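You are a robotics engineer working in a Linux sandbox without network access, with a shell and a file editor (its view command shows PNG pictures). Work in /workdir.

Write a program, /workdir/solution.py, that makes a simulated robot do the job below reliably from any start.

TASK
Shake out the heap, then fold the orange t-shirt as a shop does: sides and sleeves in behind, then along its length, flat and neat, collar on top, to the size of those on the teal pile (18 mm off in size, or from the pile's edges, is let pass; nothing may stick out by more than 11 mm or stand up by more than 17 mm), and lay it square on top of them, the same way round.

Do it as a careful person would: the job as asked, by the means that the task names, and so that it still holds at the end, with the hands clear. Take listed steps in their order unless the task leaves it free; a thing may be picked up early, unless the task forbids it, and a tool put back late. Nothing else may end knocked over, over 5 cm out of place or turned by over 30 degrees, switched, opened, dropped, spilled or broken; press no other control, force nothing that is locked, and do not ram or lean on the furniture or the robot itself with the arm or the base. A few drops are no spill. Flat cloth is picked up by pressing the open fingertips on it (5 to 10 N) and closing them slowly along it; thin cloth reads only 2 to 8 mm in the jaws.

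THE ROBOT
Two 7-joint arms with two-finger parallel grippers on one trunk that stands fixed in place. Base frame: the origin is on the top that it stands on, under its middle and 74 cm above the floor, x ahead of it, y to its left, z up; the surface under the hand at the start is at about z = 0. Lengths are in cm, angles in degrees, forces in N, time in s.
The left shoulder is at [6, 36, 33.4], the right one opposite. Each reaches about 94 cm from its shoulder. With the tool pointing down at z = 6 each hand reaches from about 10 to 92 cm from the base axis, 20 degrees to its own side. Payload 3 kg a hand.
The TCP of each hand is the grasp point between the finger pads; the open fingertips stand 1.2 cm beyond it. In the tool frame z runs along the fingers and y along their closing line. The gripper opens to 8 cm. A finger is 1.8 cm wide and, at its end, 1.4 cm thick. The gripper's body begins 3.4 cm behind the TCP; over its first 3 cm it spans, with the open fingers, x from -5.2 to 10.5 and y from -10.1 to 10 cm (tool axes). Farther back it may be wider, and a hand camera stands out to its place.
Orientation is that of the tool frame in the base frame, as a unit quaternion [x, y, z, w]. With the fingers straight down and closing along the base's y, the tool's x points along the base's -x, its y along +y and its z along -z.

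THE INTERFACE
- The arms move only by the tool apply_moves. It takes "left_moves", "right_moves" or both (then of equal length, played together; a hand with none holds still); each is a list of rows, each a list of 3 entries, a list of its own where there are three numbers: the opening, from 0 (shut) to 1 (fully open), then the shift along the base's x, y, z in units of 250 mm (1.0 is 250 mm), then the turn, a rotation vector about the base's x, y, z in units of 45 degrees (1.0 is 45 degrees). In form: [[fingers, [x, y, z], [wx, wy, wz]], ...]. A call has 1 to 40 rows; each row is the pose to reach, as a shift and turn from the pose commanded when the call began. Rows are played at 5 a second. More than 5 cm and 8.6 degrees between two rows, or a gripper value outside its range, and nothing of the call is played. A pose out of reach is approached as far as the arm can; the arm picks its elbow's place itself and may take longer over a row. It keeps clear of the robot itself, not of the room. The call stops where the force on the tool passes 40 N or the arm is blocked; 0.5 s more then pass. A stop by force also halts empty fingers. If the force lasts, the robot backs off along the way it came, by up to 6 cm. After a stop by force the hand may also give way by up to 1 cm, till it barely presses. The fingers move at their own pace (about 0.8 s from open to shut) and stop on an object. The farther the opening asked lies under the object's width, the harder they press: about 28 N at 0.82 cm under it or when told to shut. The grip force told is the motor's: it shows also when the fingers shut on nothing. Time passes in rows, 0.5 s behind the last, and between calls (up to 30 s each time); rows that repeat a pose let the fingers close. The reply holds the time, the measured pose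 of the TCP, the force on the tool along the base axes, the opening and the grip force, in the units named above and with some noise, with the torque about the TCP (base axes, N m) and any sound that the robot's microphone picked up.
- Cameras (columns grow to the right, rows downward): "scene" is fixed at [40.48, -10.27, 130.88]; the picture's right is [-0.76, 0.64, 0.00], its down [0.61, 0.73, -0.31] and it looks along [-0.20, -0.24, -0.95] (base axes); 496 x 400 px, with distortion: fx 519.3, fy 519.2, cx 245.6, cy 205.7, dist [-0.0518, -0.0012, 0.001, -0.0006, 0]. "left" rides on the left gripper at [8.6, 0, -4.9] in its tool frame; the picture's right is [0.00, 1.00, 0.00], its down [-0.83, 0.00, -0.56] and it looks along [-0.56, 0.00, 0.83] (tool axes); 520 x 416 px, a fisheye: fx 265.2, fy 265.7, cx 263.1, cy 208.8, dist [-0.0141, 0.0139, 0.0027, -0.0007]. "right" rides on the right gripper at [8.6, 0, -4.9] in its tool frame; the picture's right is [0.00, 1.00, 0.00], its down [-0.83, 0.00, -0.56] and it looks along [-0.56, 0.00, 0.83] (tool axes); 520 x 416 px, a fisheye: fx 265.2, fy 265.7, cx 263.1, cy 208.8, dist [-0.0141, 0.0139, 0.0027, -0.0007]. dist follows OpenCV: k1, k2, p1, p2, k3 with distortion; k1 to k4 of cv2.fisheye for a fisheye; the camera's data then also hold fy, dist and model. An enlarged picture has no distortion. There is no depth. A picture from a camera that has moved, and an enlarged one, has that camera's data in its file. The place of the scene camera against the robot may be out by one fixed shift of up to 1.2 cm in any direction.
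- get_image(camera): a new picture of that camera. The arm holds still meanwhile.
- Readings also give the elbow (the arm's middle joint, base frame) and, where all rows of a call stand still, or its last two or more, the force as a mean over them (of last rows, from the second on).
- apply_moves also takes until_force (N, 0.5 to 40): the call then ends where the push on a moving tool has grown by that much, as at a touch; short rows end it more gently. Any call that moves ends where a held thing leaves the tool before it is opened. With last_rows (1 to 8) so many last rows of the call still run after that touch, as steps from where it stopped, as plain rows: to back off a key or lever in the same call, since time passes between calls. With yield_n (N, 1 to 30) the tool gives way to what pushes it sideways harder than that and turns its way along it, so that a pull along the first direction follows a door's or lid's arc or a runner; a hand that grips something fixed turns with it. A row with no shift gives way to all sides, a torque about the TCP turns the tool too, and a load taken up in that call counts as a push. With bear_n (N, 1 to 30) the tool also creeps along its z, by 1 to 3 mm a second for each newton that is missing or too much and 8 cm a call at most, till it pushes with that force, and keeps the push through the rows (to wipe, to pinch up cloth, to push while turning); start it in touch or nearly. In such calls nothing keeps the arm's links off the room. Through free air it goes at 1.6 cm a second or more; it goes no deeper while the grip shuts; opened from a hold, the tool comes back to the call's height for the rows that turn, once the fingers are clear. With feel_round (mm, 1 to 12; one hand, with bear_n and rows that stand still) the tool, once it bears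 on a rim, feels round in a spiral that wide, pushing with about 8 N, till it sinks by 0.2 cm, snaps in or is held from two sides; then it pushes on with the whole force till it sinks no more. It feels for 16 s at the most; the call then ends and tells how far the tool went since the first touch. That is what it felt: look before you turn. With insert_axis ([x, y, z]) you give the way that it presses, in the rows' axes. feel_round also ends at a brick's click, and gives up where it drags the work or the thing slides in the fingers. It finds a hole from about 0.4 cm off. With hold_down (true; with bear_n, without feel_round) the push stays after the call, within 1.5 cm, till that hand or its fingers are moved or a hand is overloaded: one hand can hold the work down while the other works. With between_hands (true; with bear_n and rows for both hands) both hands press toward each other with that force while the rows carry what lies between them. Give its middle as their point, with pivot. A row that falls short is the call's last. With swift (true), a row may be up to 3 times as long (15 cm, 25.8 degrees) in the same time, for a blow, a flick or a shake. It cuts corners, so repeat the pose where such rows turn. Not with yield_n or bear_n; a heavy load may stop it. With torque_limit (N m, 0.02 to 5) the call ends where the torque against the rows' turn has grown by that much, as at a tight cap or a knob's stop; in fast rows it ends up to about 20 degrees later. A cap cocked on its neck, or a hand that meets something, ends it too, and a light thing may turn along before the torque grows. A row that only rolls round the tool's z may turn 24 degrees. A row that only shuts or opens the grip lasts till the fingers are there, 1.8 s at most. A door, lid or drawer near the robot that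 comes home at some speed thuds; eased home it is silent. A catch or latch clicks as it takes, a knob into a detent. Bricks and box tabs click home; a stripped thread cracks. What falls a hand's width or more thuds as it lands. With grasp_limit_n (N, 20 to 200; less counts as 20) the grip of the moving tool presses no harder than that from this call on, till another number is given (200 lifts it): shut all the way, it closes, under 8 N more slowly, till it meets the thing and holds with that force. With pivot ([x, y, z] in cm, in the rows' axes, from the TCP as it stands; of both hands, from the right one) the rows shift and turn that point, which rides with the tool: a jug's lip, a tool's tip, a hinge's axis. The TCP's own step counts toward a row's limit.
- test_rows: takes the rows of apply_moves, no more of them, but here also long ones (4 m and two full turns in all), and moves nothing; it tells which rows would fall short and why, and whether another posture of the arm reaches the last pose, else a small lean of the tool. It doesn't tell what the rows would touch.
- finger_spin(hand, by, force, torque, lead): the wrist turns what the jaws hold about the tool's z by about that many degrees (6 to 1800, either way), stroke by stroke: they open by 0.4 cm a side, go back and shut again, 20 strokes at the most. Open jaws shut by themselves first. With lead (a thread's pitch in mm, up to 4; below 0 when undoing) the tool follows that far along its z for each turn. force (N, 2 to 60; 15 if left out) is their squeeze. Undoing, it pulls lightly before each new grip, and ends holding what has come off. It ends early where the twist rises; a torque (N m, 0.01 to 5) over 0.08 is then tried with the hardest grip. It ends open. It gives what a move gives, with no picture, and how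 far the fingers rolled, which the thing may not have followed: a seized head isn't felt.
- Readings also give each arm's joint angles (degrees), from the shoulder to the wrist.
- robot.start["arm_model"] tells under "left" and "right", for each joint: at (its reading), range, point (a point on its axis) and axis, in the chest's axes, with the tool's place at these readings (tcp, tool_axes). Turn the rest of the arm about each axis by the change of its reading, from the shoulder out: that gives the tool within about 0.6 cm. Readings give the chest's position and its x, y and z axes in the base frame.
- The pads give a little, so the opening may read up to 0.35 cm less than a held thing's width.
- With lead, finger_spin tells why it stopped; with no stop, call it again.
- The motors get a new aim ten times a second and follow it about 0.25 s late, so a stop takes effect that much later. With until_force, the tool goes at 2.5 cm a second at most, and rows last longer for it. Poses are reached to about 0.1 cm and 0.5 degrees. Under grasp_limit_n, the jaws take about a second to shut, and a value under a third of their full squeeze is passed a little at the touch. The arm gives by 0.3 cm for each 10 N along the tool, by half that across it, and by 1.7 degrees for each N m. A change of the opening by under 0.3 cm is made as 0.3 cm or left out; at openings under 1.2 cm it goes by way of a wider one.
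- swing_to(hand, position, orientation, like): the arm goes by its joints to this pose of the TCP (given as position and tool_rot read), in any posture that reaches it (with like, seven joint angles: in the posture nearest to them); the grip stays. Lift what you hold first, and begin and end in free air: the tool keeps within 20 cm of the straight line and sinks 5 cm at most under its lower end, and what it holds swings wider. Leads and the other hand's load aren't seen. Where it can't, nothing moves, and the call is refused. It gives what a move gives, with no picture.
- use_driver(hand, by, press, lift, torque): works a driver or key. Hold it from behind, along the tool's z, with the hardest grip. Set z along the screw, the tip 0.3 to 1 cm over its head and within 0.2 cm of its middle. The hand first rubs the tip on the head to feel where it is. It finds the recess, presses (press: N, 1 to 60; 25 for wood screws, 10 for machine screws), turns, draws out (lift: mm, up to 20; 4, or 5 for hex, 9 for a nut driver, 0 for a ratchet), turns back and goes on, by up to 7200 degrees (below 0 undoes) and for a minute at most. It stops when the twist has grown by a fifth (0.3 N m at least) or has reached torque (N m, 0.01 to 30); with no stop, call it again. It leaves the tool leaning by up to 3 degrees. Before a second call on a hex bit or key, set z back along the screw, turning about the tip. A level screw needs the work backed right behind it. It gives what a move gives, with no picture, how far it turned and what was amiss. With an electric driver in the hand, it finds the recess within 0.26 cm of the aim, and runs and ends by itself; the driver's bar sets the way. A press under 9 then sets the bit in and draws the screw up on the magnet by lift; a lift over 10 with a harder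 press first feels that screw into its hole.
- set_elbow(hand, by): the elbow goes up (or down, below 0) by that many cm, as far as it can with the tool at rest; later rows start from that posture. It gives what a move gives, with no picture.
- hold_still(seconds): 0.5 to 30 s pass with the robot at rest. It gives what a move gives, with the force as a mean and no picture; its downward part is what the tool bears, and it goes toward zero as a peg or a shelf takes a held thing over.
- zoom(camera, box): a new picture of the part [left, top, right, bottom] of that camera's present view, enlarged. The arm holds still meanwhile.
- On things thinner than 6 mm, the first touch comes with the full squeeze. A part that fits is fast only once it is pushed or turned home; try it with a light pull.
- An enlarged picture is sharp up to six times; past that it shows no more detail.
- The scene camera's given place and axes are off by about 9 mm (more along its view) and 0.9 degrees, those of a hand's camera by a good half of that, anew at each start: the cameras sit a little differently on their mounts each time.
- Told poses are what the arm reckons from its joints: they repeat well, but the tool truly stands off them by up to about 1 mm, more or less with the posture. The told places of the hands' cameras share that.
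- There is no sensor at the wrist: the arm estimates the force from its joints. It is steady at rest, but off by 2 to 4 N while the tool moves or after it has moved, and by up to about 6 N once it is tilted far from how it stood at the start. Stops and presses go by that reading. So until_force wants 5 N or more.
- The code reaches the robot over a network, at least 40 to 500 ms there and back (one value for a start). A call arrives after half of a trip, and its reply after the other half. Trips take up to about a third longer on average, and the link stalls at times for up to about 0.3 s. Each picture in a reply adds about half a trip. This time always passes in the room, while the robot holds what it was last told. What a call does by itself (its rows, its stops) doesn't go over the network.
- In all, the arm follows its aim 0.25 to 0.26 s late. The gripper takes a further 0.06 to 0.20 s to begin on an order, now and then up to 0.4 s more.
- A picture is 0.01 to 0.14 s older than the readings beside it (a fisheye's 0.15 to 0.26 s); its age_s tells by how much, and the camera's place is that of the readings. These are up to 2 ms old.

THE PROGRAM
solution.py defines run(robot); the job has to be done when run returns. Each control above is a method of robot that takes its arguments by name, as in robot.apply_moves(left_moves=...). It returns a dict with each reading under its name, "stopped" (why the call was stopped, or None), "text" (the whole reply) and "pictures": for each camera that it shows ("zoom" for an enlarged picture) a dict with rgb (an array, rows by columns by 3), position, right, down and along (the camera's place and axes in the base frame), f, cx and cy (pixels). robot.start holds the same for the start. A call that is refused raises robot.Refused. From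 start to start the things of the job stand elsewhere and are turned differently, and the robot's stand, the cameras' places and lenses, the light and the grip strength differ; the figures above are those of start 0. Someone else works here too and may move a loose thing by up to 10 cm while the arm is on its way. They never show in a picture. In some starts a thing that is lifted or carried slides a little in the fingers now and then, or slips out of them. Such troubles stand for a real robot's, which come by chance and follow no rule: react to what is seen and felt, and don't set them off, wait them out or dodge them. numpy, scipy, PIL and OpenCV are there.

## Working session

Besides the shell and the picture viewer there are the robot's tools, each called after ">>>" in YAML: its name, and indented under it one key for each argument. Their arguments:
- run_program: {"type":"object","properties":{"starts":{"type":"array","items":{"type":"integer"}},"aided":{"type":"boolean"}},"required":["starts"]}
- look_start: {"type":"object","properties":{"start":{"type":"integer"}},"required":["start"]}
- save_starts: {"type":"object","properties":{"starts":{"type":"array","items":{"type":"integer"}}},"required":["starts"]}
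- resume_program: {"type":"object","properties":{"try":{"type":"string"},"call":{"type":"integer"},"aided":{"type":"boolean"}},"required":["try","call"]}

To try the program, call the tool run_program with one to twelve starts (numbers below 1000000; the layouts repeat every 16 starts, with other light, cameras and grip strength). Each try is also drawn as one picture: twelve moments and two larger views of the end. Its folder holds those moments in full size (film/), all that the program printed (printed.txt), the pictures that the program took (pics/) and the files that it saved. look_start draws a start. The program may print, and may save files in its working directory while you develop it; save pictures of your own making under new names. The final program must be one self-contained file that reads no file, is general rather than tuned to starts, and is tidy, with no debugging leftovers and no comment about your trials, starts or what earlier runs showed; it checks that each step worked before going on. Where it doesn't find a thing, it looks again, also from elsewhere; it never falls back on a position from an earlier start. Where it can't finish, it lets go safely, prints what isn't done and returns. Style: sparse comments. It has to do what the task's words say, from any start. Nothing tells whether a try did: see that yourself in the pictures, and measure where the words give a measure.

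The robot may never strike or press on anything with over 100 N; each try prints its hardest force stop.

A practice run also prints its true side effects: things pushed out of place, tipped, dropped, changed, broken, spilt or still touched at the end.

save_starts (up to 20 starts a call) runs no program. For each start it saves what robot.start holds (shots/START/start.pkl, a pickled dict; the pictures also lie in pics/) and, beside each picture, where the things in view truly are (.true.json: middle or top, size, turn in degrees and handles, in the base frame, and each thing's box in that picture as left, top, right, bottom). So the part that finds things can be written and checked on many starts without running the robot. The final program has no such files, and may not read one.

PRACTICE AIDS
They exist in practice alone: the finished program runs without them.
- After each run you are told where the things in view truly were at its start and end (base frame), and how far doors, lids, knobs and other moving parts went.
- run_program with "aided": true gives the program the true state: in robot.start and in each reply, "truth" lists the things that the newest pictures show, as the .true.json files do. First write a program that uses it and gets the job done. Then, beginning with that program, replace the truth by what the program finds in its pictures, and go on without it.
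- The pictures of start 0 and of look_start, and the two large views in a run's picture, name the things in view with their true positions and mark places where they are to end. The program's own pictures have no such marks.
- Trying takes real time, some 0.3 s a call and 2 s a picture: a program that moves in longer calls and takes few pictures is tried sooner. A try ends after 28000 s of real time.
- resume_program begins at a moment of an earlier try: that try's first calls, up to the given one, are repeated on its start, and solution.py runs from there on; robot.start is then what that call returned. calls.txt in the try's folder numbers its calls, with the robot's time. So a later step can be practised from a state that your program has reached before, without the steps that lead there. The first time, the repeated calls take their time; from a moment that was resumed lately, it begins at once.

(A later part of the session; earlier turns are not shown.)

```bash
cd /workdir; cat dev/job.py
```

```text
class Setback(Exception):
    pass


def wrapped(hand, xy, yaw):
    """The same yaw, counted from the middle of the wrist's range, and how far from that middle it is."""
    middle = heading(np.asarray(xy)[:2] - SHOULDER[hand][:2]) - 45 * SIDE[hand]
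    off = (yaw - middle + 180) % 360 - 180
    return middle + off, abs(off)


def clear_of_bases(pos, rot):
    body = pos + rot.apply([[0, 7.5, -6], [0, -7.5, -6], [8, 0, -6], [0, 0, -20]])
    return all(np.linalg.norm((body - base)[:, :2], axis=1).min() > 15 for base in SHOULDER.values())


def pinch_aim(hand, xy, yaw, lean=0, also=()):
    """The (yaw, lean) nearest to the wanted one with which the hand reaches xy, or None."""
    for change in (0, 180, 20, -20, 200, 160, 45, -45, 225, 135, 70, -70, 250, 110):
        turned, off = wrapped(hand, xy, yaw + change)
        for a in sorted(range(-12, 31), key=lambda a: abs(a - lean)) if off < 152 else ():
            rot = tool(turned, a)
            if all(WRIST_NEAR + 2 <= wrist_gap(hand, at(p, 1.6), rot) <= WRIST_FAR - 0.5 and clear_of_bases(at(p, 1.6), rot) for p in (xy, *also)):
                return turned, a


def snap(view, xy, margin, front):
    """The point nearest to xy that lies `margin` inside the shirt's outline and well on the table."""
    inside = ndimage.distance_transform_edt(~view.table) * RES
    pts = view.xy[view.shirt & (np.abs(inside - margin) < 0.15) & (view.xy[..., 0] < front - 2.8)]
    return pts[np.argmin(np.linalg.norm(pts - xy, axis=1))]


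def edge_line(pts, down, sign, skip=(7, 3)):
    """A side edge as a point and a direction; sign picks the side."""
    v, u = pts @ down, pts @ across(down) * sign
    bins = np.arange(v.min() + skip[0], v.max() - skip[1], 1.0)
    far = np.array([u[np.abs(v - b) < 0.5].max() for b in bins])
    slope, offset = stats.siegelslopes(far, bins)
    point = down * bins.mean() + across(down) * sign * (offset + slope * bins.mean() + RES / 2)
    return point, unit(down + across(down) * sign * slope)


def ends(pts, point, down):
    """Where a line through the shirt enters and leaves it."""
    v = ((pts - point) @ down)[np.abs((pts - point) @ across(down)) < 0.6]
    if not len(v):
        raise Setback("the shirt's outline is not as expected")
    return point + down * v.min(), point + down * v.max()


def peak(pts, near, direction, radius):
    """The farthest point in a direction among those near a place."""
    pts = pts[np.linalg.norm(pts - near, axis=1) < radius]
    if not len(pts):
        raise Setback("the shirt's outline is not as expected")
    return pts[pts @ direction > (pts @ direction).max() - 0.25].mean(0)


class Strip:
    """The shirt with both sides folded in, measured along its middle."""

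    def __init__(self, view, down, skip=(6, 3)):
        self.pts = view.xy[view.shirt]
        self.edges = [edge_line(self.pts, down, s, skip) for s in (1, -1)]
        self.down = unit(self.edges[0][1] + self.edges[1][1])
        self.side = across(self.down)
        v = self.pts @ self.down
        self.top, self.bottom = v.min(), v.max()

    def edge(self, k, v):
        point, along = self.edges[k]
        return point + along * (v - point @ self.down) / (along @ self.down)

    def middle(self, v):
        return (self.edge(0, v) + self.edge(1, v)) / 2

    def width(self, v):
        return (self.edge(0, v) - self.edge(1, v)) @ self.side

    def end(self, v, u, k):
        return ends(self.pts, self.middle(v) + u * self.side, self.down)[k]


LOOK = ([44, 33, 48], (0, 22), 1)
PARK = {"left": ([42, 52, 45], (-45, 0), 1), "right": ([38, -38, 38], (45, 0), 1)}
POSTURE = {"left": [4, -17, 0, 113, 1, 106, 4], "right": [-4, -44, 0, 151, 0, 73, -49]}
FACING = {"left": -90, "right": 90}
LEFTWARD = np.array([0, 1.0])


class Job:
    def __init__(self, robot):
        self.robot, self.arms, self.wood, self.pinched = robot, Arms(robot), {}, {}
        self.truth = None

    def go(self, step=4.5, turn=7.5, **ways):
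        if not self.arms.go(step, turn, **ways):
            raise Setback(self.arms.last["stopped"] or "a place was out of reach")

    def picture(self, hand):
        reply = self.robot.get_image(camera=hand)
        self.truth = truth(reply) or self.truth
        pic = reply["pictures"][hand]
        if hand not in self.wood:
            self.wood[hand] = wood_hue(pic)
        return pic

    def view(self, *hands, z=0.4):
        self.shots = [(self.picture(h), self.wood[h]) for h in hands]
        return View(self.shots, z)

    def look(self, z=0.4):
        self.go(left=[LOOK, ()], right=[PARK["right"], ()])
        for h, pose in (("left", LOOK), ("right", PARK["right"])):
            if np.abs(np.array(self.arms.last[h + "_joint angles"]) - POSTURE[h]).max() > 28:
                log("posture", h, self.arms.last[h + "_joint angles"])
                self.arms.swing(h, *pose[:2], POSTURE[h])
        return self.view("left", z=z)

    def holds(self, hand):
        return self.arms.grip[hand] == 0 and self.arms.last[hand + "_opening"] > 0.12

    def take(self, opening=0.5, top=0.4, above=12, force=7, **spots):
        """Pinch the cloth at each hand's (xy, aim)."""
        arms = self.arms
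        if any(aim is None for _, aim in spots.values()):
            raise Setback("the cloth lies out of reach")
        for attempt in range(3):
            self.go(**{h: [(at(xy, top + above), aim, opening), (at(xy, top + 4),), (at(xy, top + 1.7),)] for h, (xy, aim) in spots.items()})
            arms.pinch(list(spots), force)
            say(arms.last, "pinch %.2f %d" % (opening, force))
            self.pinched.update({h: (xy, across(toward(aim[0])) * opening * 4) for h, (xy, aim) in spots.items()})
            spots = {h: s for h, s in spots.items() if not self.holds(h)}
            if not spots:
                return
            opening, above = min(1, opening + 0.15), 4
            self.go(**{h: [(arms.pos[h] + [0, 0, 3],), (None, None, opening)] for h in spots})
        raise Setback("the cloth would not come between the fingers")

    def lift(self, *hands, by=5):
        arms = self.arms
        self.go(**{h: [(arms.pos[h] + [0, 0, by],), ()] for h in hands})
        arms.sync(hands)
        say(arms.last, "lifted")
        if not all(self.holds(h) for h in hands):
            raise Setback("the cloth slipped from the fingers")

    def span(self):
        """The length of cloth left between the two pinches."""
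        (a, gather_a), (b, gather_b) = self.pinched["left"], self.pinched["right"]
        return np.linalg.norm(a - b) - abs(gather_a @ unit(a - b)) - abs(gather_b @ unit(a - b))

    def tighten(self, most):
        """Move the left hand outward until the resting right hand feels the cloth pull; gives the span that just keeps it taut."""
        arms = self.arms
        rest, pulls = arms.last["right_force"][1], []
        for _ in range(int(most / 2)):
            if not arms.play({"left": [(arms.pos["left"] + [0, 2, 0], arms.rot["left"], 0)] * 4}):
                raise Setback("the cloth slipped from the fingers")
            pull = arms.last["right_force"][1] - rest
            pulls.append(pull)
            if pull > 1.5:
                break
        span = np.linalg.norm(arms.pos["left"] - arms.pos["right"])
        log("taut", span, np.array(pulls))
        return span - max(pull - V["pull"], 0) / 1.6

    def release(self, *hands, opening=0.35):
        arms = self.arms
        arms.play({h: [(arms.pos[h], arms.rot[h], opening)] for h in hands})
        self.go(**{h: [(arms.pos[h] + [0, 0, 3], None, opening), (arms.pos[h] + [0, 0, 14],)] for h in hands})

    def put_down(self):
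        """Lay down whatever the hands still hold and take them clear."""
        arms = self.arms
        arms.sync()
        say(arms.last, "put down", True)
        held = [h for h in HANDS if self.holds(h) and arms.pos[h][2] > 9]
        free = [h for h in HANDS if h not in held]
        if free:
            arms.play({h: [(arms.pos[h] + [0, 0, 1], arms.rot[h], max(0.5, arms.grip[h]))] for h in free})
            arms.go(**{h: [(at(arms.pos[h], max(arms.pos[h][2], 22)),)] for h in free})
            arms.go(**{h: [PARK[h]] for h in free})
        if held:
            y = {"right": max(self.pile_left + 14, 20), "left": 52 if len(held) > 1 else 40}
            arms.go(**{h: [(at(arms.pos[h], 55),), ([46, y[h], 55], (FACING[h], 0)), ([46, y[h], 25],), ([29, y[h], 4],)] for h in held})
            self.release(*held)

    def shake(self, *hands, depth=9):
        arms = self.arms
        if not arms.play({h: [(arms.pos[h] - [0, 0, depth * s], arms.rot[h], 0) for s in (1, 0, 1, 0, 0)] for h in hands}, swift=True):
            raise Setback("the shake was cut short")

    def survey(self):
        self.go(left=[LOOK, ()], right=[([36, -45, 35], (0, 20), 1), ()])
        view = self.view("left", "right")
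        self.front = np.percentile([view.xy[column, j, 0].max() for j, column in enumerate(view.table.T) if column.any()], 50)
        self.pile = view.xy[view.pile][::7]
        self.pile_left = self.pile[:, 1].max()
        log("front", self.front, "pile left", self.pile_left)
        return view

    def hang_length(self, watcher):
        pic, pos = self.picture(watcher), self.arms.pos[OTHER[watcher]]
        side = at(across(unit((pos - pic["position"])[:2])), 0)
        S, Z = np.meshgrid(np.arange(-25, 25, RES), np.arange(0, pos[2], RES))
        P = at(pos, 0) + S[..., None] * side + Z[..., None] * np.array([0, 0, 1])
        seen = biggest(ndimage.binary_opening(sample(pic, orange(pic, self.wood[watcher]), P) > 0.15, iterations=2))
        if not seen.any():
            raise Setback("nothing hangs from the hand")
        return pos[2] - Z[seen].min()

    def grip_at(self, hand, xy, yaw, lean=0):
        """A hand's (xy, aim) if it can pinch there well clear of the pile, else None."""
        aim = pinch_aim(hand, xy, yaw, lean)
        if aim and np.linalg.norm(self.pile - xy, axis=1).min() > 7.5:
            return xy, aim

    def sharp_corner(self, view):
        """The most pointed corner of the outline that a hand can pinch upright."""
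        cover = ndimage.gaussian_filter(view.shirt.astype(float), 1.5 / RES)
        rim = view.shirt & ndimage.binary_dilation(view.table, iterations=3) & (view.xy[..., 0] < self.front - 2)
        rim &= ~ndimage.binary_erosion(view.shirt)
        pts, found = view.xy[view.shirt], []
        for tip, blunt in sorted(zip(view.xy[rim], cover[rim]), key=lambda c: c[1])[:400:4]:
            d = unit(tip - pts[np.linalg.norm(pts - tip, axis=1) < 4].mean(0))
            hand = "right" if tip[1] < 27 else "left"
            grip = self.grip_at(hand, tip - 1.5 * d, heading(d), 10)
            if grip:
                awkward = abs(grip[1][1] - 10) + abs((grip[1][0] - heading(d) + 180) % 360 - 180) / 10
                found.append((blunt + 0.003 * awkward + 0.1 * (hand == "left"), hand, grip))
        if not found:
            raise Setback("no corner of the shirt is in reach")
        return min(found, key=lambda f: f[0])[1:]

    def known_grip(self, view, lie, hand, point, margin, turn=-90):
        """A grip on a point of the cut, if that lies bare and in reach."""
        xy = snap(view, lie.place(point), margin, self.front)
        if np.linalg.norm(xy - lie.place(point)) < 3.5:
            return self.grip_at(hand, xy, heading(lie.place(point + np.array([0, 0.1])) - lie.place(point)) + turn)

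    def next_move(self, view, lie):
        """Choose how to take up a shirt whose lie is known: by one side, across from corner to corner, or by one corner."""
        shoulder, cuff, corner = np.array([14, 5.8]), np.array([25.5, 12.2]), np.array([16, 46.8])
        for top, opposite in ((shoulder, 1), (shoulder, -1), (cuff, -1)):
            for s in (-1, 1):
                a, b = top * [s, 1], corner * [s * opposite, 1]
                if not (lie.bare(a) and abs(lie.depth(lie.unfolded(a))) > 4 and (lie.bare(b) or opposite == 1 and abs(lie.depth(lie.unfolded(b))) < 5)):
                    continue
                right, left = self.known_grip(view, lie, "right", a, 1.9), self.known_grip(view, lie, "left", b, 1.4, 170)
                if right and left and left[0][1] > right[0][1] + 12:
                    log("two hands", a, b, right, left)
                    return (self.lay_open, right, left) if opposite == 1 else (self.lay_across, right, left)
        for hand, point in (("right", shoulder), ("left", corner)):
            for s in (1, -1):
                grip = lie.bare(point * [s, 1]) and self.known_grip(view, lie, hand, point * [s, 1], 1.6)
                if grip:
                    return self.spread, hand, grip

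    def spread(self, hand, grip):
        """Shake the shirt from one hand, pinch its lowest tip with the other and lay it down between the two."""
        other, s, (xy, aim) = OTHER[hand], SIDE[hand], grip
        log("spread from", hand, xy, aim)
        self.go(**{other: [PARK[other]], hand: [(at(xy, 22), aim)]})
        self.take(**{hand: (xy, aim)})
        self.go(**{hand: [(at([max(xy[0], 38), xy[1]], 62), (FACING[hand] / 2, 0))]})
        self.go(**{hand: [([38, 25 + 5 * s, 66], (FACING[hand], 0))], other: [([40, 25 - 41 * s, 42], (FACING[other], -38), 1)]})
        self.shake(hand)
        self.robot.hold_still(seconds=0.8)
        length = self.hang_length(other)
        log("length", length)
        self.go(**{hand: [([38, 25 - 11 * s, length + 3],), ([38, 25 + 19 * s, max(length - 24, 12)],)]})
        self.go(**{other: [([38, 25 - 15 * s, 22], (FACING[other], 0), 0.6), ()]})
        view = self.view(other)
        pts = view.xy[view.shirt]
        tip = pts[s * pts[:, 1] < (s * pts[:, 1]).min() + 1].mean(0)
        xy = tip + 1.8 * unit(pts[np.linalg.norm(pts - tip, axis=1) < 5].mean(0) - tip)
        log("tail", tip, xy)
        self.take(0.55, **{other: (xy, pinch_aim(other, xy, FACING[other]))})
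        self.lay_diagonal(np.clip(length - 10, 32, 44), 20)

    def lay_across(self, right, left):
        self.take(right=right, left=left)
        self.lift(*HANDS)
        self.lay_diagonal(self.span() - 1, 14)

    def lay_diagonal(self, span, doubt):
        self.go(**{h: [([40, 27 + span * SIDE[h] / 2, 38], (FACING[h], 0))] for h in HANDS})
        self.lay_inward({h: (FACING[h], 0) for h in HANDS}, span, doubt, max(self.pile_left + 2, 11), 16.5, 22, 7)
        self.release(*HANDS, opening=0.5)

    def lay_inward(self, aims, span, doubt, y, x_right, x_left, shake):
        """Hang the shirt taut between both hands, shake it and draw it in over the table's edge."""
        def ways(*places):
            return {h: [([x + skew * SIDE[h] / 2, y + np.sqrt(span**2 - skew**2) * (h == "left"), z], aims[h]) for x, z, skew in places] for h in HANDS}

        log("span", span)
        self.go(**ways((44, 38, 0), *[(49, 45, 0)] * 4))
        span = self.tighten(doubt)
        self.go(**ways((49, 45, 0)))
        self.shake(*HANDS, depth=shake)
        say(self.arms.last, "shaken")
        x_left = max(x_left, SHOULDER["left"][0] + np.sqrt(max(0, 25**2 - (y + span - SHOULDER["left"][1]) ** 2)))
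        x, skew, out = (x_right + x_left) / 2, x_left - x_right, self.front + 7
        self.go(step=3.5, **ways((out, 45, 0), (out, V["drag"], 0), (out, V["drag"], 0), (x + 5, 6, skew), (x, 3, skew)))
        say(self.arms.last, "laid", True)

    def collar_y(self):
        return max(self.pile_left + 4.5, 13.5)

    def lay_open(self, right, left):
        """Hold the shirt by one side and lay it out flat, collar to the right."""
        self.take(right=right, left=left)
        self.lift(*HANDS)
        turn = 90 - heading(left[0] - right[0])
        aims = {"right": (np.clip(right[1][0] + turn, -20, 110), 0), "left": (np.clip(left[1][0] + 30, -90, 100), 0)}
        self.lay_inward(aims, self.span() - 1, 12, self.collar_y() + 6, 19.5, 17.5, 11)
        self.release(*HANDS)

    def far_half(self, view):
        """The lie of the shirt, judged by the part that was drawn in last."""
        within = (view.xy[..., 0] > 26) & (view.xy[..., 0] < self.front - 0.3)
        lie = fit_lie(view, False, within, [[x, view.xy[view.shirt][:, 1].mean(), a, 1, 0] for x in (25, 29, 33, 37) for a in (80, 90)])
        log("far half", lie.q, "miss", lie.miss)
        return lie

    def face_up(self, lie):
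        zoom_on(self.robot, "left", self.shots[0][0], lie.place([0, 3]), 10)
        c = np.array(self.truth["own_corners"])
        return c[3, 0] > c[2, 0]

    def far_corner(self, view, lie):
        return peak(view.xy[view.shirt], lie.place(HEM * [-1, 1]), lie.down - lie.side, 7)

    def flip(self, view, lie):
        """Lift the shirt by the far fold line and lay it face down with that side folded in."""
        pts = view.xy[view.shirt]
        corner = self.far_corner(view, lie)
        a, b = lie.place([-HALF_TOP + 0.8, 2.5]), corner + (HEM[0] - HALF_HEM) * lie.side
        log("corner", corner, lie.cut(corner))
        down = unit(b - a)
        top, hem = ends(pts, a, down)
        top = top + 2.0 * down
        if V["hem"] == "corner":
            hem, yaw = snap(view, corner, 1.3, self.front), heading(-down)
        else:
            hem, yaw = hem - V["hem_in"] * down, heading(-down) + V["hem"]
        aims = {"right": pinch_aim("right", top, heading(down)), "left": pinch_aim("left", hem, yaw)}
        log("flip grips", top, hem, aims)
        self.take(right=(top, aims["right"]), left=(hem, aims["left"]))
        self.lift(*HANDS)
        aims = {h: (aims[h][0] + 83 - heading(down), 0) for h in HANDS}
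        flap = (b - hem) @ lie.side if V["hem"] == "corner" else 0
        self.lay_inward(aims, self.span() - 1, 8, self.collar_y() + 4.5, 15.5, 21.5 - max(flap - 1.5, 0), 5)
        if flap:
            p = self.arms.pos["left"]
            self.go(step=2, left=[(p + [flap - 0.5, 0, flap - 1],), (p + [2 * flap - 1.5, -0.5, 0.2],)])
        self.release(*HANDS)

    def half_folded(self, view):
        y = view.xy[view.shirt][:, 1].mean()
        lie = fit_lie(view, True, view.xy[..., 0] < self.front - 0.3, [[x, y, a, 1, 0, -7, 18 - x] for x in (26, 29, 32) for a in (76, 83, 90)])
        log("half folded", lie.q, "miss", lie.miss, "fold at", lie.depth(lie.unfolded([[0, 2], [0, 47]])))
        return lie

    def open_out(self, view):
        """Work the shirt until it lies flat and face down, collar to the right, with the near side folded in."""
        done = None
        for attempt in range(9):
            if self.arms.last["time_s"] > V["limit"]:
                break
            move = None
            if done == self.flip:
                lie = self.half_folded(view)
                if lie.miss < 0.07:
                    return view, lie
            if done in (self.flip, self.lay_open):
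                lie = self.far_half(view)
                if lie.miss < 0.085 and done == self.lay_open and self.face_up(lie):
                    move = self.flip, view, lie
                elif lie.miss < 0.17:
                    grips = self.known_grip(view, lie, "right", np.array([-14, 5.8]), 1.9), self.grip_at("left", snap(view, self.far_corner(view, lie), 1.3, self.front), -90)
                    move = all(grips) and (self.lay_open, *grips)
            if not move and view.shirt.sum() * RES**2 > 550:
                lie = fit_lie(view, True)
                log("lie", lie.q, "miss", lie.miss)
                move = lie.miss < 0.125 and self.next_move(view, lie)
            done, *how = move or (self.spread, *self.sharp_corner(view))
            log("MOVE", done.__name__, self.arms.last["time_s"])
            try:
                done(*how)
            except Setback as e:
                log("setback", e)
                self.put_down()
                done = None
            view = self.look()
        raise Setback("the shirt would not lie flat")

    def fold_outer(self, view, lie):
        out = lie.fold[0]
        down = across(out)
        pts = view.xy[view.shirt]
        line = lie.place([[-u, 4.5 + 0.62 * (u - 16)] for u in np.arange(25, 18, -0.5)])
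        sleeve = line[np.argmax(line[:, 0] < self.front - 3.6)]
        sleeve = ends(pts, sleeve, down)[0] + V["sleeve_in"] * down
        hem = snap(view, self.far_corner(view, lie), 1.3, self.front)
        log("sleeve", sleeve, lie.cut(sleeve), lie.depth(sleeve), "hem", hem, lie.cut(hem), lie.depth(hem))
        self.take(0.45, right=(sleeve, pinch_aim("right", sleeve, heading(down) - V["sleeve_yaw"])), left=(hem, pinch_aim("left", hem, heading(-down))))

        def way(xy, width):
            flap = lie.depth(xy) - width
            fold, r = xy - flap * out, flap - V["gather"]
            height = max(V["arc"] * r, 5)
            return [(at(fold + 0.5 * flap * out, 1.6 + 0.62 * height),), (at(fold, 1.6 + height),),
                    (at(fold - 0.6 * r * out, 2 + 0.6 * height),), (at(fold - r * out, 3.2),)]

        self.go(step=2.5, right=way(sleeve, 2 * HALF_TOP), left=way(hem, 2 * HALF_HEM))
        say(self.arms.last, "outer")
        self.release(*HANDS)
        return self.look(0.9)

    def slide(self, **moves):
        """Press on the cloth with open fingers and slide it over the table; each hand has (from, to, aim)."""
        arms = self.arms
        if any(aim is None for _, _, aim in moves.values()):
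            raise Setback("the cloth lies out of reach")
        self.go(**{h: [(at(a, 12), aim, 0.7), (at(a, 2.8),)] for h, (a, b, aim) in moves.items()})
        arms.play({h: [(arms.pos[h], arms.rot[h], 0.7)] * 7 for h in moves}, bear_n=4)
        arms.sync(moves)
        say(arms.last, "pressed")
        rows, _ = arms.plan({h: [(at(b, arms.pos[h][2]),), ()] for h, (a, b, aim) in moves.items()}, 1.5, 5)
        arms.play(rows, bear_n=4)
        arms.sync(moves)
        say(arms.last, "slid")
        self.go(**{h: [(arms.pos[h] + [0, 0, 12],)] for h in moves})

    def measure(self, view, tag):
        s = Strip(view, LEFTWARD)
        log(tag, "widths", s.width(s.top + 4), s.width(s.bottom - 2), "length", s.bottom - s.top, "heading", heading(s.down), "ends", s.middle(s.top), s.middle(s.bottom))
        return s

    def shift_strip(self, view):
        s = self.measure(view, "strip")
        zoom_on(self.robot, "left", self.shots[0][0], s.middle(s.top + 14), 15, 1)
        y = self.pile_left + 4.5
        moves = {}
        for h, v in (("right", 8), ("left", 39)):
            u = s.width(s.top + v) / 2 - 4.5
            a, b = s.middle(s.top + v) - u * s.side, np.array([38 + u, y + v])
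            moves[h] = (a, b, pinch_aim(h, a, 30 * -SIDE[h], also=[b]))
        self.slide(**moves)
        return self.look(0.9)

    def find_pile(self):
        self.go(left=[([38, -8, 42], (0, 25), 1), ()], right=[([30, -60, 40], (20, 0)), ()])
        view = self.view("left", z=3.6)
        pts = view.xy[view.pile].astype(np.float32)
        centre, size, angle = cv2.minAreaRect(pts)
        down = toward((angle + 45) % 90 - 45)
        zoom_on(self.robot, "left", self.shots[0][0], centre, 17, 4)
        log("pile", np.array(centre), np.array(size), heading(down) + 90)
        return np.array(centre), down

    def pair(self, half, *poses):
        """Ways for hands that face each other; a pose is (middle, height, heading from right to left hand, roll)."""
        return {h: [(at(xy + SIDE[h] * half * toward(yaw), z), (yaw - 90 - 90 * SIDE[h], -12, roll * (h == "right"))) for xy, z, yaw, roll in poses]
                for h in HANDS}

    def take_pair(self, inner, outer, top, opening):
        yaw = heading(outer - inner)
        y = (inner[1] + outer[1]) / 2
        self.arms.swing("left", [50, 33, 18], (-180, -12), [-81, 20, 84, 138, -23, 55, -159])
        self.arms.swing("right", [34, 12, 20], (0, -12), [12, 15, 51, 128, -35, 42, 87])
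        aims = {"left": (yaw - 180, -12), "right": (yaw, -12)}
        self.go(left=[(at(outer + [3, 0], 13), aims["left"])], right=[(at([inner[0], min(inner[1], max(inner[1] - 8, 12))], 12), aims["right"])])
        self.take(opening, top, 6, left=(outer, aims["left"]), right=(inner, aims["right"]))
        return (inner + outer) / 2, np.linalg.norm(outer - inner) / 2, yaw

    def hang_on_pile(self, view):
        s = self.measure(view, "shifted")
        centre, along = self.find_pile()
        v = s.top + 3
        u = s.width(v) / 2 - INSET
        v = np.mean([s.end(v, k * u, 0) @ s.down for k in (1, -1)]) + 1.0
        start, half, first = self.take_pair(s.middle(v) + u * s.side, s.middle(v) - u * s.side, 0.7, 0.55)
        self.lift(*HANDS, by=3)
        length, last, top = s.bottom - v, heading(along) + 90, 4.1
        near, far = centre - along * 12.2, centre + along * 12.2
        clear, over, high = start + 5 * s.down, near + 2.5 * along, length + top + 4
        carry = [(start + 2 * s.down, 14, first, 0), (clear, 30, first, 0), (clear, high, first + 10, 0)]
        carry += [(clear + (over - clear) * t, high, first + 10 + (last - first - 10) * t, 0) for t in (0.25, 0.5, 0.75, 1, 1, 1, 1)]
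        self.go(step=2.5, turn=6, **self.pair(half, *carry))
        say(self.arms.last, "over", True)
        self.robot.get_image(camera="scene")
        self.go(step=1.8, **self.pair(half, (over, top + length + 0.5, last, 0), (far - along * 0.5, top + length - 22.5, last, 0)))
        self.robot.get_image(camera="scene")
        for h in HANDS:
            self.picture(h)
        end, roll = centre - along * (12.2 - V["inset"]), V["roll"]
        self.go(step=1.8, **self.pair(half, (end + along * 8, top + 10.5, last, roll * 0.8), (end, top + V["drop"], last, roll)))
        say(self.arms.last, "stacked", True)
        self.leave_pile()
        self.final_look(centre)

    def fold_length(self, view):
        """Draw the shoulders toward the pile, then lay them over onto the hem."""
        s = self.measure(view, "shifted")
        v = s.top + 3
        u = s.width(v) / 2 - INSET
        v = np.mean([s.end(v, k * u, 0) @ s.down for k in (1, -1)]) + 1.0
        start, half, yaw = self.take_pair(s.middle(v) + u * s.side, s.middle(v) - u * s.side, 0.7, 0.55)
        self.lift(*HANDS, by=3)
        down = s.down

        def on_line(y):
            return start + down * (y - start[1]) / down[1]

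        y_hem = max(self.pile_left + 27.5, 29)
        self.go(step=2.5, **self.pair(half, (on_line(start[1] - 2), 12, yaw, 0), *[(on_line(y_hem - 31), 21, yaw, 0)] * 3))
        pts = (view := self.view("right", z=0.6)).xy[view.shirt]
        hem = np.array([ends(pts, start + k * half * s.side, down)[1] for k in (1, -1)])
        log("hem", hem)
        end = hem.mean(0) - V["short"] * down
        self.go(step=2, **self.pair(half, (end - 19 * down, 19.5, yaw, 0), (end - 8 * down, 11, yaw, 0), (end - 1.5 * down, 4.6, yaw, 0), (end, 3.6, yaw, 0)))
        say(self.arms.last, "folded", True)
        self.go(**{h: [(None, None, 0.35)] for h in HANDS})
        self.go(left=[(self.arms.pos["left"] + [0, 0, 5],), (self.arms.pos["left"] + [5, 0, 12],)],
                right=[(self.arms.pos["right"] + [0, 0, 5],), (self.arms.pos["right"] + [1, -14, 12],)])
        self.go(left=[([50, 40, 30], (-120, 0))], right=[([38, -10, 30], (20, 0))])
        return self.look(1.2)

    def lay_on_pile(self, start, half, first, centre, along):
        """Lift the folded shirt by its open end and lay it on the pile, fold first."""
        last = heading(along) + 90
        back = -across(toward(first))
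        top, far = 4.1, centre + along * 12.2
        clear, over = start + back * 17 + [2, 0], far + along * V["beyond"]
        carry = [(start + back * 2, 9, first, 0), (start + back * 8 + [1, 0], 17, first, 0), (clear, 25, first + 8, 0), (clear, 30, first + 15, 0)]
        carry += [(clear + (over - clear) * t, 30, first + 15 + (last - first - 15) * t, 0) for t in (0.25, 0.5, 0.75, 1, 1, 1, 1)]
        self.go(step=2.5, turn=6, **self.pair(half, *carry))
        say(self.arms.last, "over", True)
        self.robot.get_image(camera="scene")
        end, roll = centre - along * (12.2 - V["inset"]), V["roll"]
        self.go(step=1.8, **self.pair(half, (over, top + 22.5, last, 0), (end + along * 8, top + 10, last, roll * 0.8), (end, top + V["drop"], last, roll)))
        say(self.arms.last, "stacked", True)

    def stack(self, view):
        s = Strip(view, LEFTWARD, (3, 3))
        log("bundle", s.width(s.top + 2), s.width(s.bottom - 2), s.bottom - s.top, heading(s.down))
        zoom_on(self.robot, "left", self.shots[0][0], s.middle((s.top + s.bottom) / 2), 16, 1)
        centre, along = self.find_pile()
        v = s.bottom - 3
        u = s.width(v) / 2 - INSET
        v = np.mean([s.end(v, k * u, 1) @ s.down for k in (1, -1)]) - V["bite"]
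        grips = self.take_pair(s.middle(v) + u * s.side, s.middle(v) - u * s.side, 1.2, 0.7)
        self.lift(*HANDS, by=3)
        self.lay_on_pile(*grips, centre, along)
        self.leave_pile()
        self.final_look(centre)

    def final_look(self, centre):
        self.go(left=[([38, -8, 42], (0, 25), 1), ()], right=[([30, -60, 40], (20, 0)), ()])
        self.view("left", z=5)
        zoom_on(self.robot, "left", self.shots[0][0], centre, 17, 5)

    def leave_pile(self):
        arms = self.arms
        self.go(**{h: [(None, None, 0.4)] for h in HANDS})
        self.go(**{h: [(arms.pos[h] + [0, 0, 5],), (arms.pos[h] + [6, 2 * SIDE[h], 12],)] for h in HANDS})
        self.go(left=[([45, 20, 35], (-45, 0))], right=[([40, -45, 35], (45, 0))])


HALF_TOP, HALF_HEM, INSET = 10.5, 10.2, 2.3
V = dict(pull=2.0, hem=90, hem_in=1.0, sleeve_in=2.5, sleeve_yaw=0, arc=0.9, gather=2.5, short=3.3, bite=1.5, beyond=1.0, inset=3.8, roll=15, drop=4.2, drag=14, limit=170, hang=0)
```

```bash
cd /workdir; for s in 1 2 15; do echo == $s; cut -c1-260 runs/018_start$s/log.txt | tail -12; done; echo; cut -c1-230 runs/018_start3/log.txt | sed -n 10,80p
```

```text
== 1
tail [37.9, 32.4] [37.9, 30.6]
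pinch 0.55 7 real 32 sim 34.8 L [37.9, 30.6, 2.1] 0.0 [-2.2, -1.3, -1.7] R [38.0, 6.0, 29.0] 0.0 [-0.4, 0.3, -0.4] 
span 43
taut 51.0 [0.0, 0.0, -0.1, 0.0]
shaken real 43 sim 47.3 L [49.0, 62.0, 45.0] 0.0 [-1.5, -2.6, -2.0] R [49.0, 11.0, 45.0] 0.0 [0.8, 0.4, -0.1] 
laid real 47 sim 53.5 L [21.9, 61.7, 3.0] 0.0 [0.0, 0.3, -1.3] R [16.5, 11.1, 3.0] 0.0 [1.9, -0.4, 0.1] 
    joints [2.1, 20.3, -44.0, 161.8, 62.4, 17.8, -192.4] [21.3, 41.1, 48.6, 133.3, -63.3, 33.7, 30.7]
SHORT real 52 sim 58.0 L [26.8, 55.5, 23.7] 8.0 [-1.6, -0.8, -0.7] R [20.4, 2.2, 20.8] 8.0 [-1.4, 2.6, 0.0] 
    joints [91.2, 55.2, -127.8, 164.9, 37.9, 68.3, -143.5] [-42.5, 32.9, 109.2, 150.4, -42.0, 50.0, 17.9]
SETBACK a place was out of reach
   truth [[26.6, -38.1, 0.3], [28.3, -46.6, 2.0], [16.1, -47.0, 0.1], [33.9, -40.0, 0.1], [21.4, -54.7, 0.3]] open 0.17 top 13.2
   truth [[26.6, -38.1, 0.3], [28.3, -46.6, 2.0], [16.1, -47.0, 0.1], [33.9, -40.0, 0.1], [21.4, -54.7, 0.3]] open 0.17 top 13.2
== 2
tail [37.9, 32.4] [37.9, 30.6]
pinch 0.55 7 real 32 sim 34.7 L [37.9, 30.6, 2.1] 0.0 [1.4, -0.3, 1.4] R [38.0, 6.0, 29.0] 0.0 [-0.8, -1.1, -1.4] 
span 43
taut 51.0 [0.1, 0.0, 0.1, 0.1]
shaken real 44 sim 46.9 L [49.0, 62.0, 45.0] 0.0 [0.7, -0.1, -0.6] R [49.0, 11.0, 45.0] 0.0 [-0.8, -1.7, -0.8] 
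laid real 49 sim 52.9 L [22.0, 61.7, 3.0] 0.0 [0.4, 0.4, 0.9] R [16.4, 11.0, 3.0] 0.0 [0.4, -0.6, -1.2] 
    joints [0.0, 19.4, -42.5, 162.1, 59.4, 17.2, -190.6] [19.7, 42.3, 50.1, 133.3, -65.3, 34.8, 31.7]
SHORT real 53 sim 57.1 L [26.8, 55.5, 23.7] 8.0 [-0.9, 0.2, 0.5] R [20.4, 2.2, 20.7] 8.0 [-1.8, -0.3, -0.6] 
    joints [90.9, 55.4, -127.6, 164.8, 37.9, 68.5, -143.8] [-41.6, 34.4, 108.2, 150.3, -43.8, 50.7, 19.1]
SETBACK a place was out of reach
   truth [[26.6, -38.1, 0.3], [28.3, -46.6, 2.0], [16.1, -47.0, 0.1], [33.9, -40.0, 0.1], [21.4, -54.7, 0.3]] open 0.17 top 13.2
   truth [[26.6, -38.1, 0.3], [28.3, -46.6, 2.0], [16.1, -47.0, 0.1], [33.9, -40.0, 0.1], [21.4, -54.7, 0.3]] open 0.17 top 13.2
== 15
tail [37.9, 32.4] [37.9, 30.6]
pinch 0.55 7 real 34 sim 39.3 L [37.9, 30.6, 2.1] 0.0 [-0.4, -1.3, 1.0] R [38.0, 6.0, 29.0] 0.0 [-1.1, 0.7, -1.2] 
span 43
taut 51.0 [0.0, 0.0, 0.0, 0.0]
shaken real 47 sim 54.1 L [49.0, 62.0, 45.0] 0.0 [0.7, -1.2, 0.6] R [49.0, 11.0, 45.0] 0.0 [-0.9, 2.2, -0.5] 
laid real 52 sim 60.3 L [22.0, 61.7, 3.0] 0.0 [0.8, -0.6, 0.4] R [16.4, 11.0, 3.0] 0.0 [0.1, 0.6, -0.3] 
    joints [-3.5, 18.3, -39.2, 162.5, 57.2, 15.4, -188.6] [25.5, 38.0, 44.5, 134.0, -58.8, 30.3, 28.3]
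SHORT real 58 sim 66.0 L [26.8, 55.4, 23.7] 8.0 [0.6, -0.2, -0.2] R [20.3, 2.2, 20.8] 8.0 [-0.6, 1.7, 2.2] 
    joints [91.1, 55.0, -128.0, 164.7, 37.7, 68.6, -143.3] [-45.3, 29.6, 111.9, 150.9, -38.4, 47.6, 15.3]
SETBACK a place was out of reach
   truth [[26.6, -38.1, 0.3], [28.3, -46.6, 2.0], [16.1, -47.0, 0.1], [33.9, -40.0, 0.1], [21.4, -54.7, 0.3]] open 0.17 top 13.2
   truth [[26.6, -38.1, 0.3], [28.3, -46.6, 2.0], [16.1, -47.0, 0.1], [33.9, -40.0, 0.1], [21.4, -54.7, 0.3]] open 0.17 top 13.2

pinch 0.55 7 real 31 sim 36.1 L [37.9, 30.6, 2.1] 0.0 [1.2, -0.4, 0.0] R [38.0, 6.0, 29.0] 0.0 [-1.2, -1.9, 1.0] 
span 43
taut 51.0 [0.0, -0.1, -0.2, 0.0]
shaken real 44 sim 49.7 L [49.0, 62.0, 45.0] 0.0 [1.5, -0.4, -2.7] R [49.0, 11.0, 45.0] 0.0 [2.0, 0.1, -0.3] 
laid real 51 sim 56.0 L [22.0, 61.7, 3.0] 0.0 [0.8, -0.5, -1.4] R [16.5, 11.0, 3.0] 0.0 [-0.2, 0.2, -0.8] 
    joints [62.7, -20.0, -136.8, 161.9, -61.3, 17.5, -104.5] [-53.3, -36.2, 138.1, 134.4, 56.0, 28.5, -51.7]
lie [25.0, 33.0, 129.9, 1.0, 0.0, -10.7, -7.9] miss 0.0
two hands [-14.0, 5.8] [-16.0, 46.8] (array([47.2, 28.2]), (np.float64(39.929660011225025), 0)) (array([23.2, 59. ]), (np.float64(119.92966001122534), 26))
MOVE lay_open 63.1
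pinch 0.50 7 real 64 sim 70.5 L [23.2, 59.0, 2.1] 0.0 [-0.2, -0.7, -2.1] R [47.2, 28.3, 2.1] 0.0 [0.7, -0.3, -0.4] 
lifted real 65 sim 71.8 L [23.2, 59.0, 7.1] 0.0 [0.3, 0.1, -2.2] R [47.2, 28.2, 7.1] 0.0 [0.6, -1.1, 1.2] 
span 35.77
taut 39.77 [0.2, 0.4]
shaken real 71 sim 81.6 L [49.0, 59.3, 45.1] 0.0 [0.1, 1.7, -3.1] R [49.0, 19.5, 45.1] 0.0 [-0.6, -0.9, 0.6] 
laid real 76 sim 87.4 L [17.5, 59.2, 3.0] 0.0 [2.8, 0.8, -2.1] R [19.6, 19.5, 3.0] 0.0 [0.3, -0.3, 0.3] 
    joints [-50.6, 9.7, -10.9, 167.2, 6.7, 21.1, 31.5] [42.4, 40.6, 31.7, 118.2, -40.1, 32.3, 101.5]
far half [31.5, 36.0, 88.1, 1.0, 0.0] miss 0.0
MOVE flip 95.1
corner [48.7, 58.9] [-16.4, 47.2]
flip grips [40.6, 16.0] [42.3, 58.4] {'right': (np.float64(87.68252665785303), 0), 'left': (np.float64(-2.3174733421469753), 0)}
pinch 0.50 7 real 88 sim 101.5 L [42.3, 58.5, 2.2] 0.0 [1.4, -1.2, -1.1] R [40.6, 16.0, 2.1] 0.0 [1.5, -1.0, 1.1] 
lifted real 89 sim 102.9 L [42.3, 58.4, 7.1] 0.0 [0.9, 1.6, -3.2] R [40.6, 16.0, 7.1] 0.0 [0.2, 0.2, 1.2] 
span 39.44
taut 41.44 [-0.1]
shaken real 95 sim 110.3 L [49.0, 59.4, 45.0] 0.0 [-0.9, 0.3, -1.8] R [49.0, 18.0, 45.1] 0.0 [0.0, 0.2, 1.0] 
laid real 100 sim 116.1 L [21.5, 59.0, 3.0] 0.0 [0.2, 1.0, -2.2] R [15.5, 18.0, 3.0] 0.0 [0.2, 0.3, 0.5] 
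    joints [-36.5, 10.5, -15.3, 167.0, 14.8, 16.0, -73.7] [59.2, 33.8, 18.5, 124.5, -24.6, 25.3, 14.1]
half folded [27.3, 37.0, 83.0, 1.0, -0.0, -7.1, -10.7] miss 0.0 fold at [10.7, 10.7]
sleeve [48.6, 21.6] [-23.0, 11.1] 33.7 hem [45.4, 57.6] [-15.5, 46.4] 26.13
pinch 0.45 7 real 115 sim 129.5 L [45.4, 57.6, 2.1] 0.0 [0.7, 0.1, -1.4] R [48.5, 21.7, 2.1] 0.0 [-0.9, -0.4, 1.2] 
outer real 119 sim 132.9 L [36.5, 58.7, 3.2] 0.0 [0.8, 0.4, 1.3] R [25.8, 24.5, 3.2] 0.0 [1.4, 0.8, 0.4] 
posture left [-36.5, -20.9, 32.9, 112.4, 9.1, 107.2, -6.4]
swing real 127 sim 142.6 L [44.0, 33.0, 47.9] 8.01 [-0.5, 0.4, -1.3] R [37.9, -38.0, 38.0] 7.97 [0.9, 1.8, 0.3] 
    joints [3.2, -17.2, 0.3, 112.9, 1.7, 105.9, 3.6] [22.9, -47.0, -21.3, 149.9, -15.9, 76.0, -33.3]
strip widths 21.07 21.1 length 47.44 heading 83.01 ends [24.2, 13.5] [30.0, 60.6]
pressed real 134 sim 149.7 L [35.0, 51.5, 2.5] 5.59 [0.7, 1.9, 1.5] R [31.2, 20.7, 2.4] 5.58 [-0.5, 1.1, 1.0] 
SHORT real 136 sim 152.3 L [41.0, 43.9, 1.3] 5.59 [-1.2, -1.2, -3.6] R [39.8, 12.9, 1.5] 5.58 [-0.5, -0.6, 1.3] stopped in row 10 (left hand): the force on the tool passed its limit 
    joints [-1.3, 19.7, -8.5, 158.3, 3.9, 5.1, -43.5] [46.0, 39.1, 8.7, 114.8, -11.8, 26.9, 33.1]
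slid real 136 sim 152.3 L [41.0, 43.9, 1.3] 5.59 [-1.2, -1.2, -3.6] R [39.8, 12.9, 1.5] 5.58 [-0.5, -0.6, 1.3] stopped in row 10 (left hand): the force on the tool passed its limit 
shifted widths 21.0 21.0 length 46.8 heading 90.0 ends [38.0, 1.0] [38.0, 47.8]
   truth [[26.6, -38.1, 0.3], [28.3, -46.6, 2.0], [16.1, -47.0, 0.1], [33.9, -40.0, 0.1], [21.4, -54.7, 0.3]] open 0.17 top 13.2
pile [33.9, -16.6] [23.0, 20.8] 90.0
swing real 151 sim 167.2 L [50.0, 33.0, 18.0] 8.01 [-0.3, -0.4, -1.1] R [30.0, -60.0, 40.0] 7.97 [1.0, -1.0, 0.3] 
    joints [-80.9, 21.8, 84.4, 138.0, -25.3, 55.4, -157.2] [-2.5, -49.1, -32.6, 144.2, -24.4, 80.9, -41.1]
swing real 154 sim 171.1 L [50.0, 33.0, 18.0] 8.01 [-0.2, -0.4, -0.9] R [34.0, 12.0, 20.0] 7.97 [1.0, -1.5, -0.8] 
    joints [-80.9, 21.8, 84.4, 138.0, -25.3, 55.4, -157.2] [13.5, 14.8, 48.6, 127.8, -33.9, 41.1, 86.1]
pinch 0.55 7 real 158 sim 176.3 L [46.2, 2.0, 2.4] 0.0 [-1.6, 0.0, -1.9] R [29.8, 2.0, 2.4] 0.0 [-1.4, 0.3, 0.1] 
lifted real 160 sim 177.5 L [46.2, 2.0, 5.4] 0.0 [0.2, 0.6, -3.4] R [29.8, 1.9, 5.4] 0.0 [-1.3, -0.7, 0.6] 
over real 166 sim 186.3 L [24.2, -8.4, 53.9] 0.0 [0.5, 1.1, -3.4] R [24.2, -24.8, 54.0] 0.0 [0.6, 0.2, 0.2] 
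    joints [-69.9, 25.8, 145.8, 112.4, -11.9, 77.9, -11.6] [51.0, -65.5, -12.3, 137.4, -3.0, 99.0, -46.1]
   truth [[26.6, -38.1, 0.3], [28.3, -46.6, 2.0], [16.1, -47.0, 0.1], [33.9, -40.0, 0.1], [21.4, -54.7, 0.3]] open 0.17 top 13.2
   truth [[26.6, -38.1, 0.3], [28.3, -46.6, 2.0], [16.1, -47.0, 0.1], [33.9, -40.0, 0.1], [21.4, -54.7, 0.3]] open 0.17 top 13.2
stacked real 179 sim 197.0 L [25.5, -8.4, 8.3] 0.0 [1.5, 1.6, -2.7] R [25.5, -24.8, 8.4] 0.0 [1.3, -0.5, 1.5] 
    joints [-68.9, -22.6, 142.1, 141.0, 61.6, 18.4, -72.0] [79.1, -4.6, -58.7, 167.1, 13.2, 46.0, -75.4]
   truth [[26.6, -38.1, 0.3], [28.3, -46.6, 2.0], [16.1, -47.0, 0.1], [33.9, -40.0, 0.1], [21.4, -54.7, 0.3]] open 0.17 top 13.2
```

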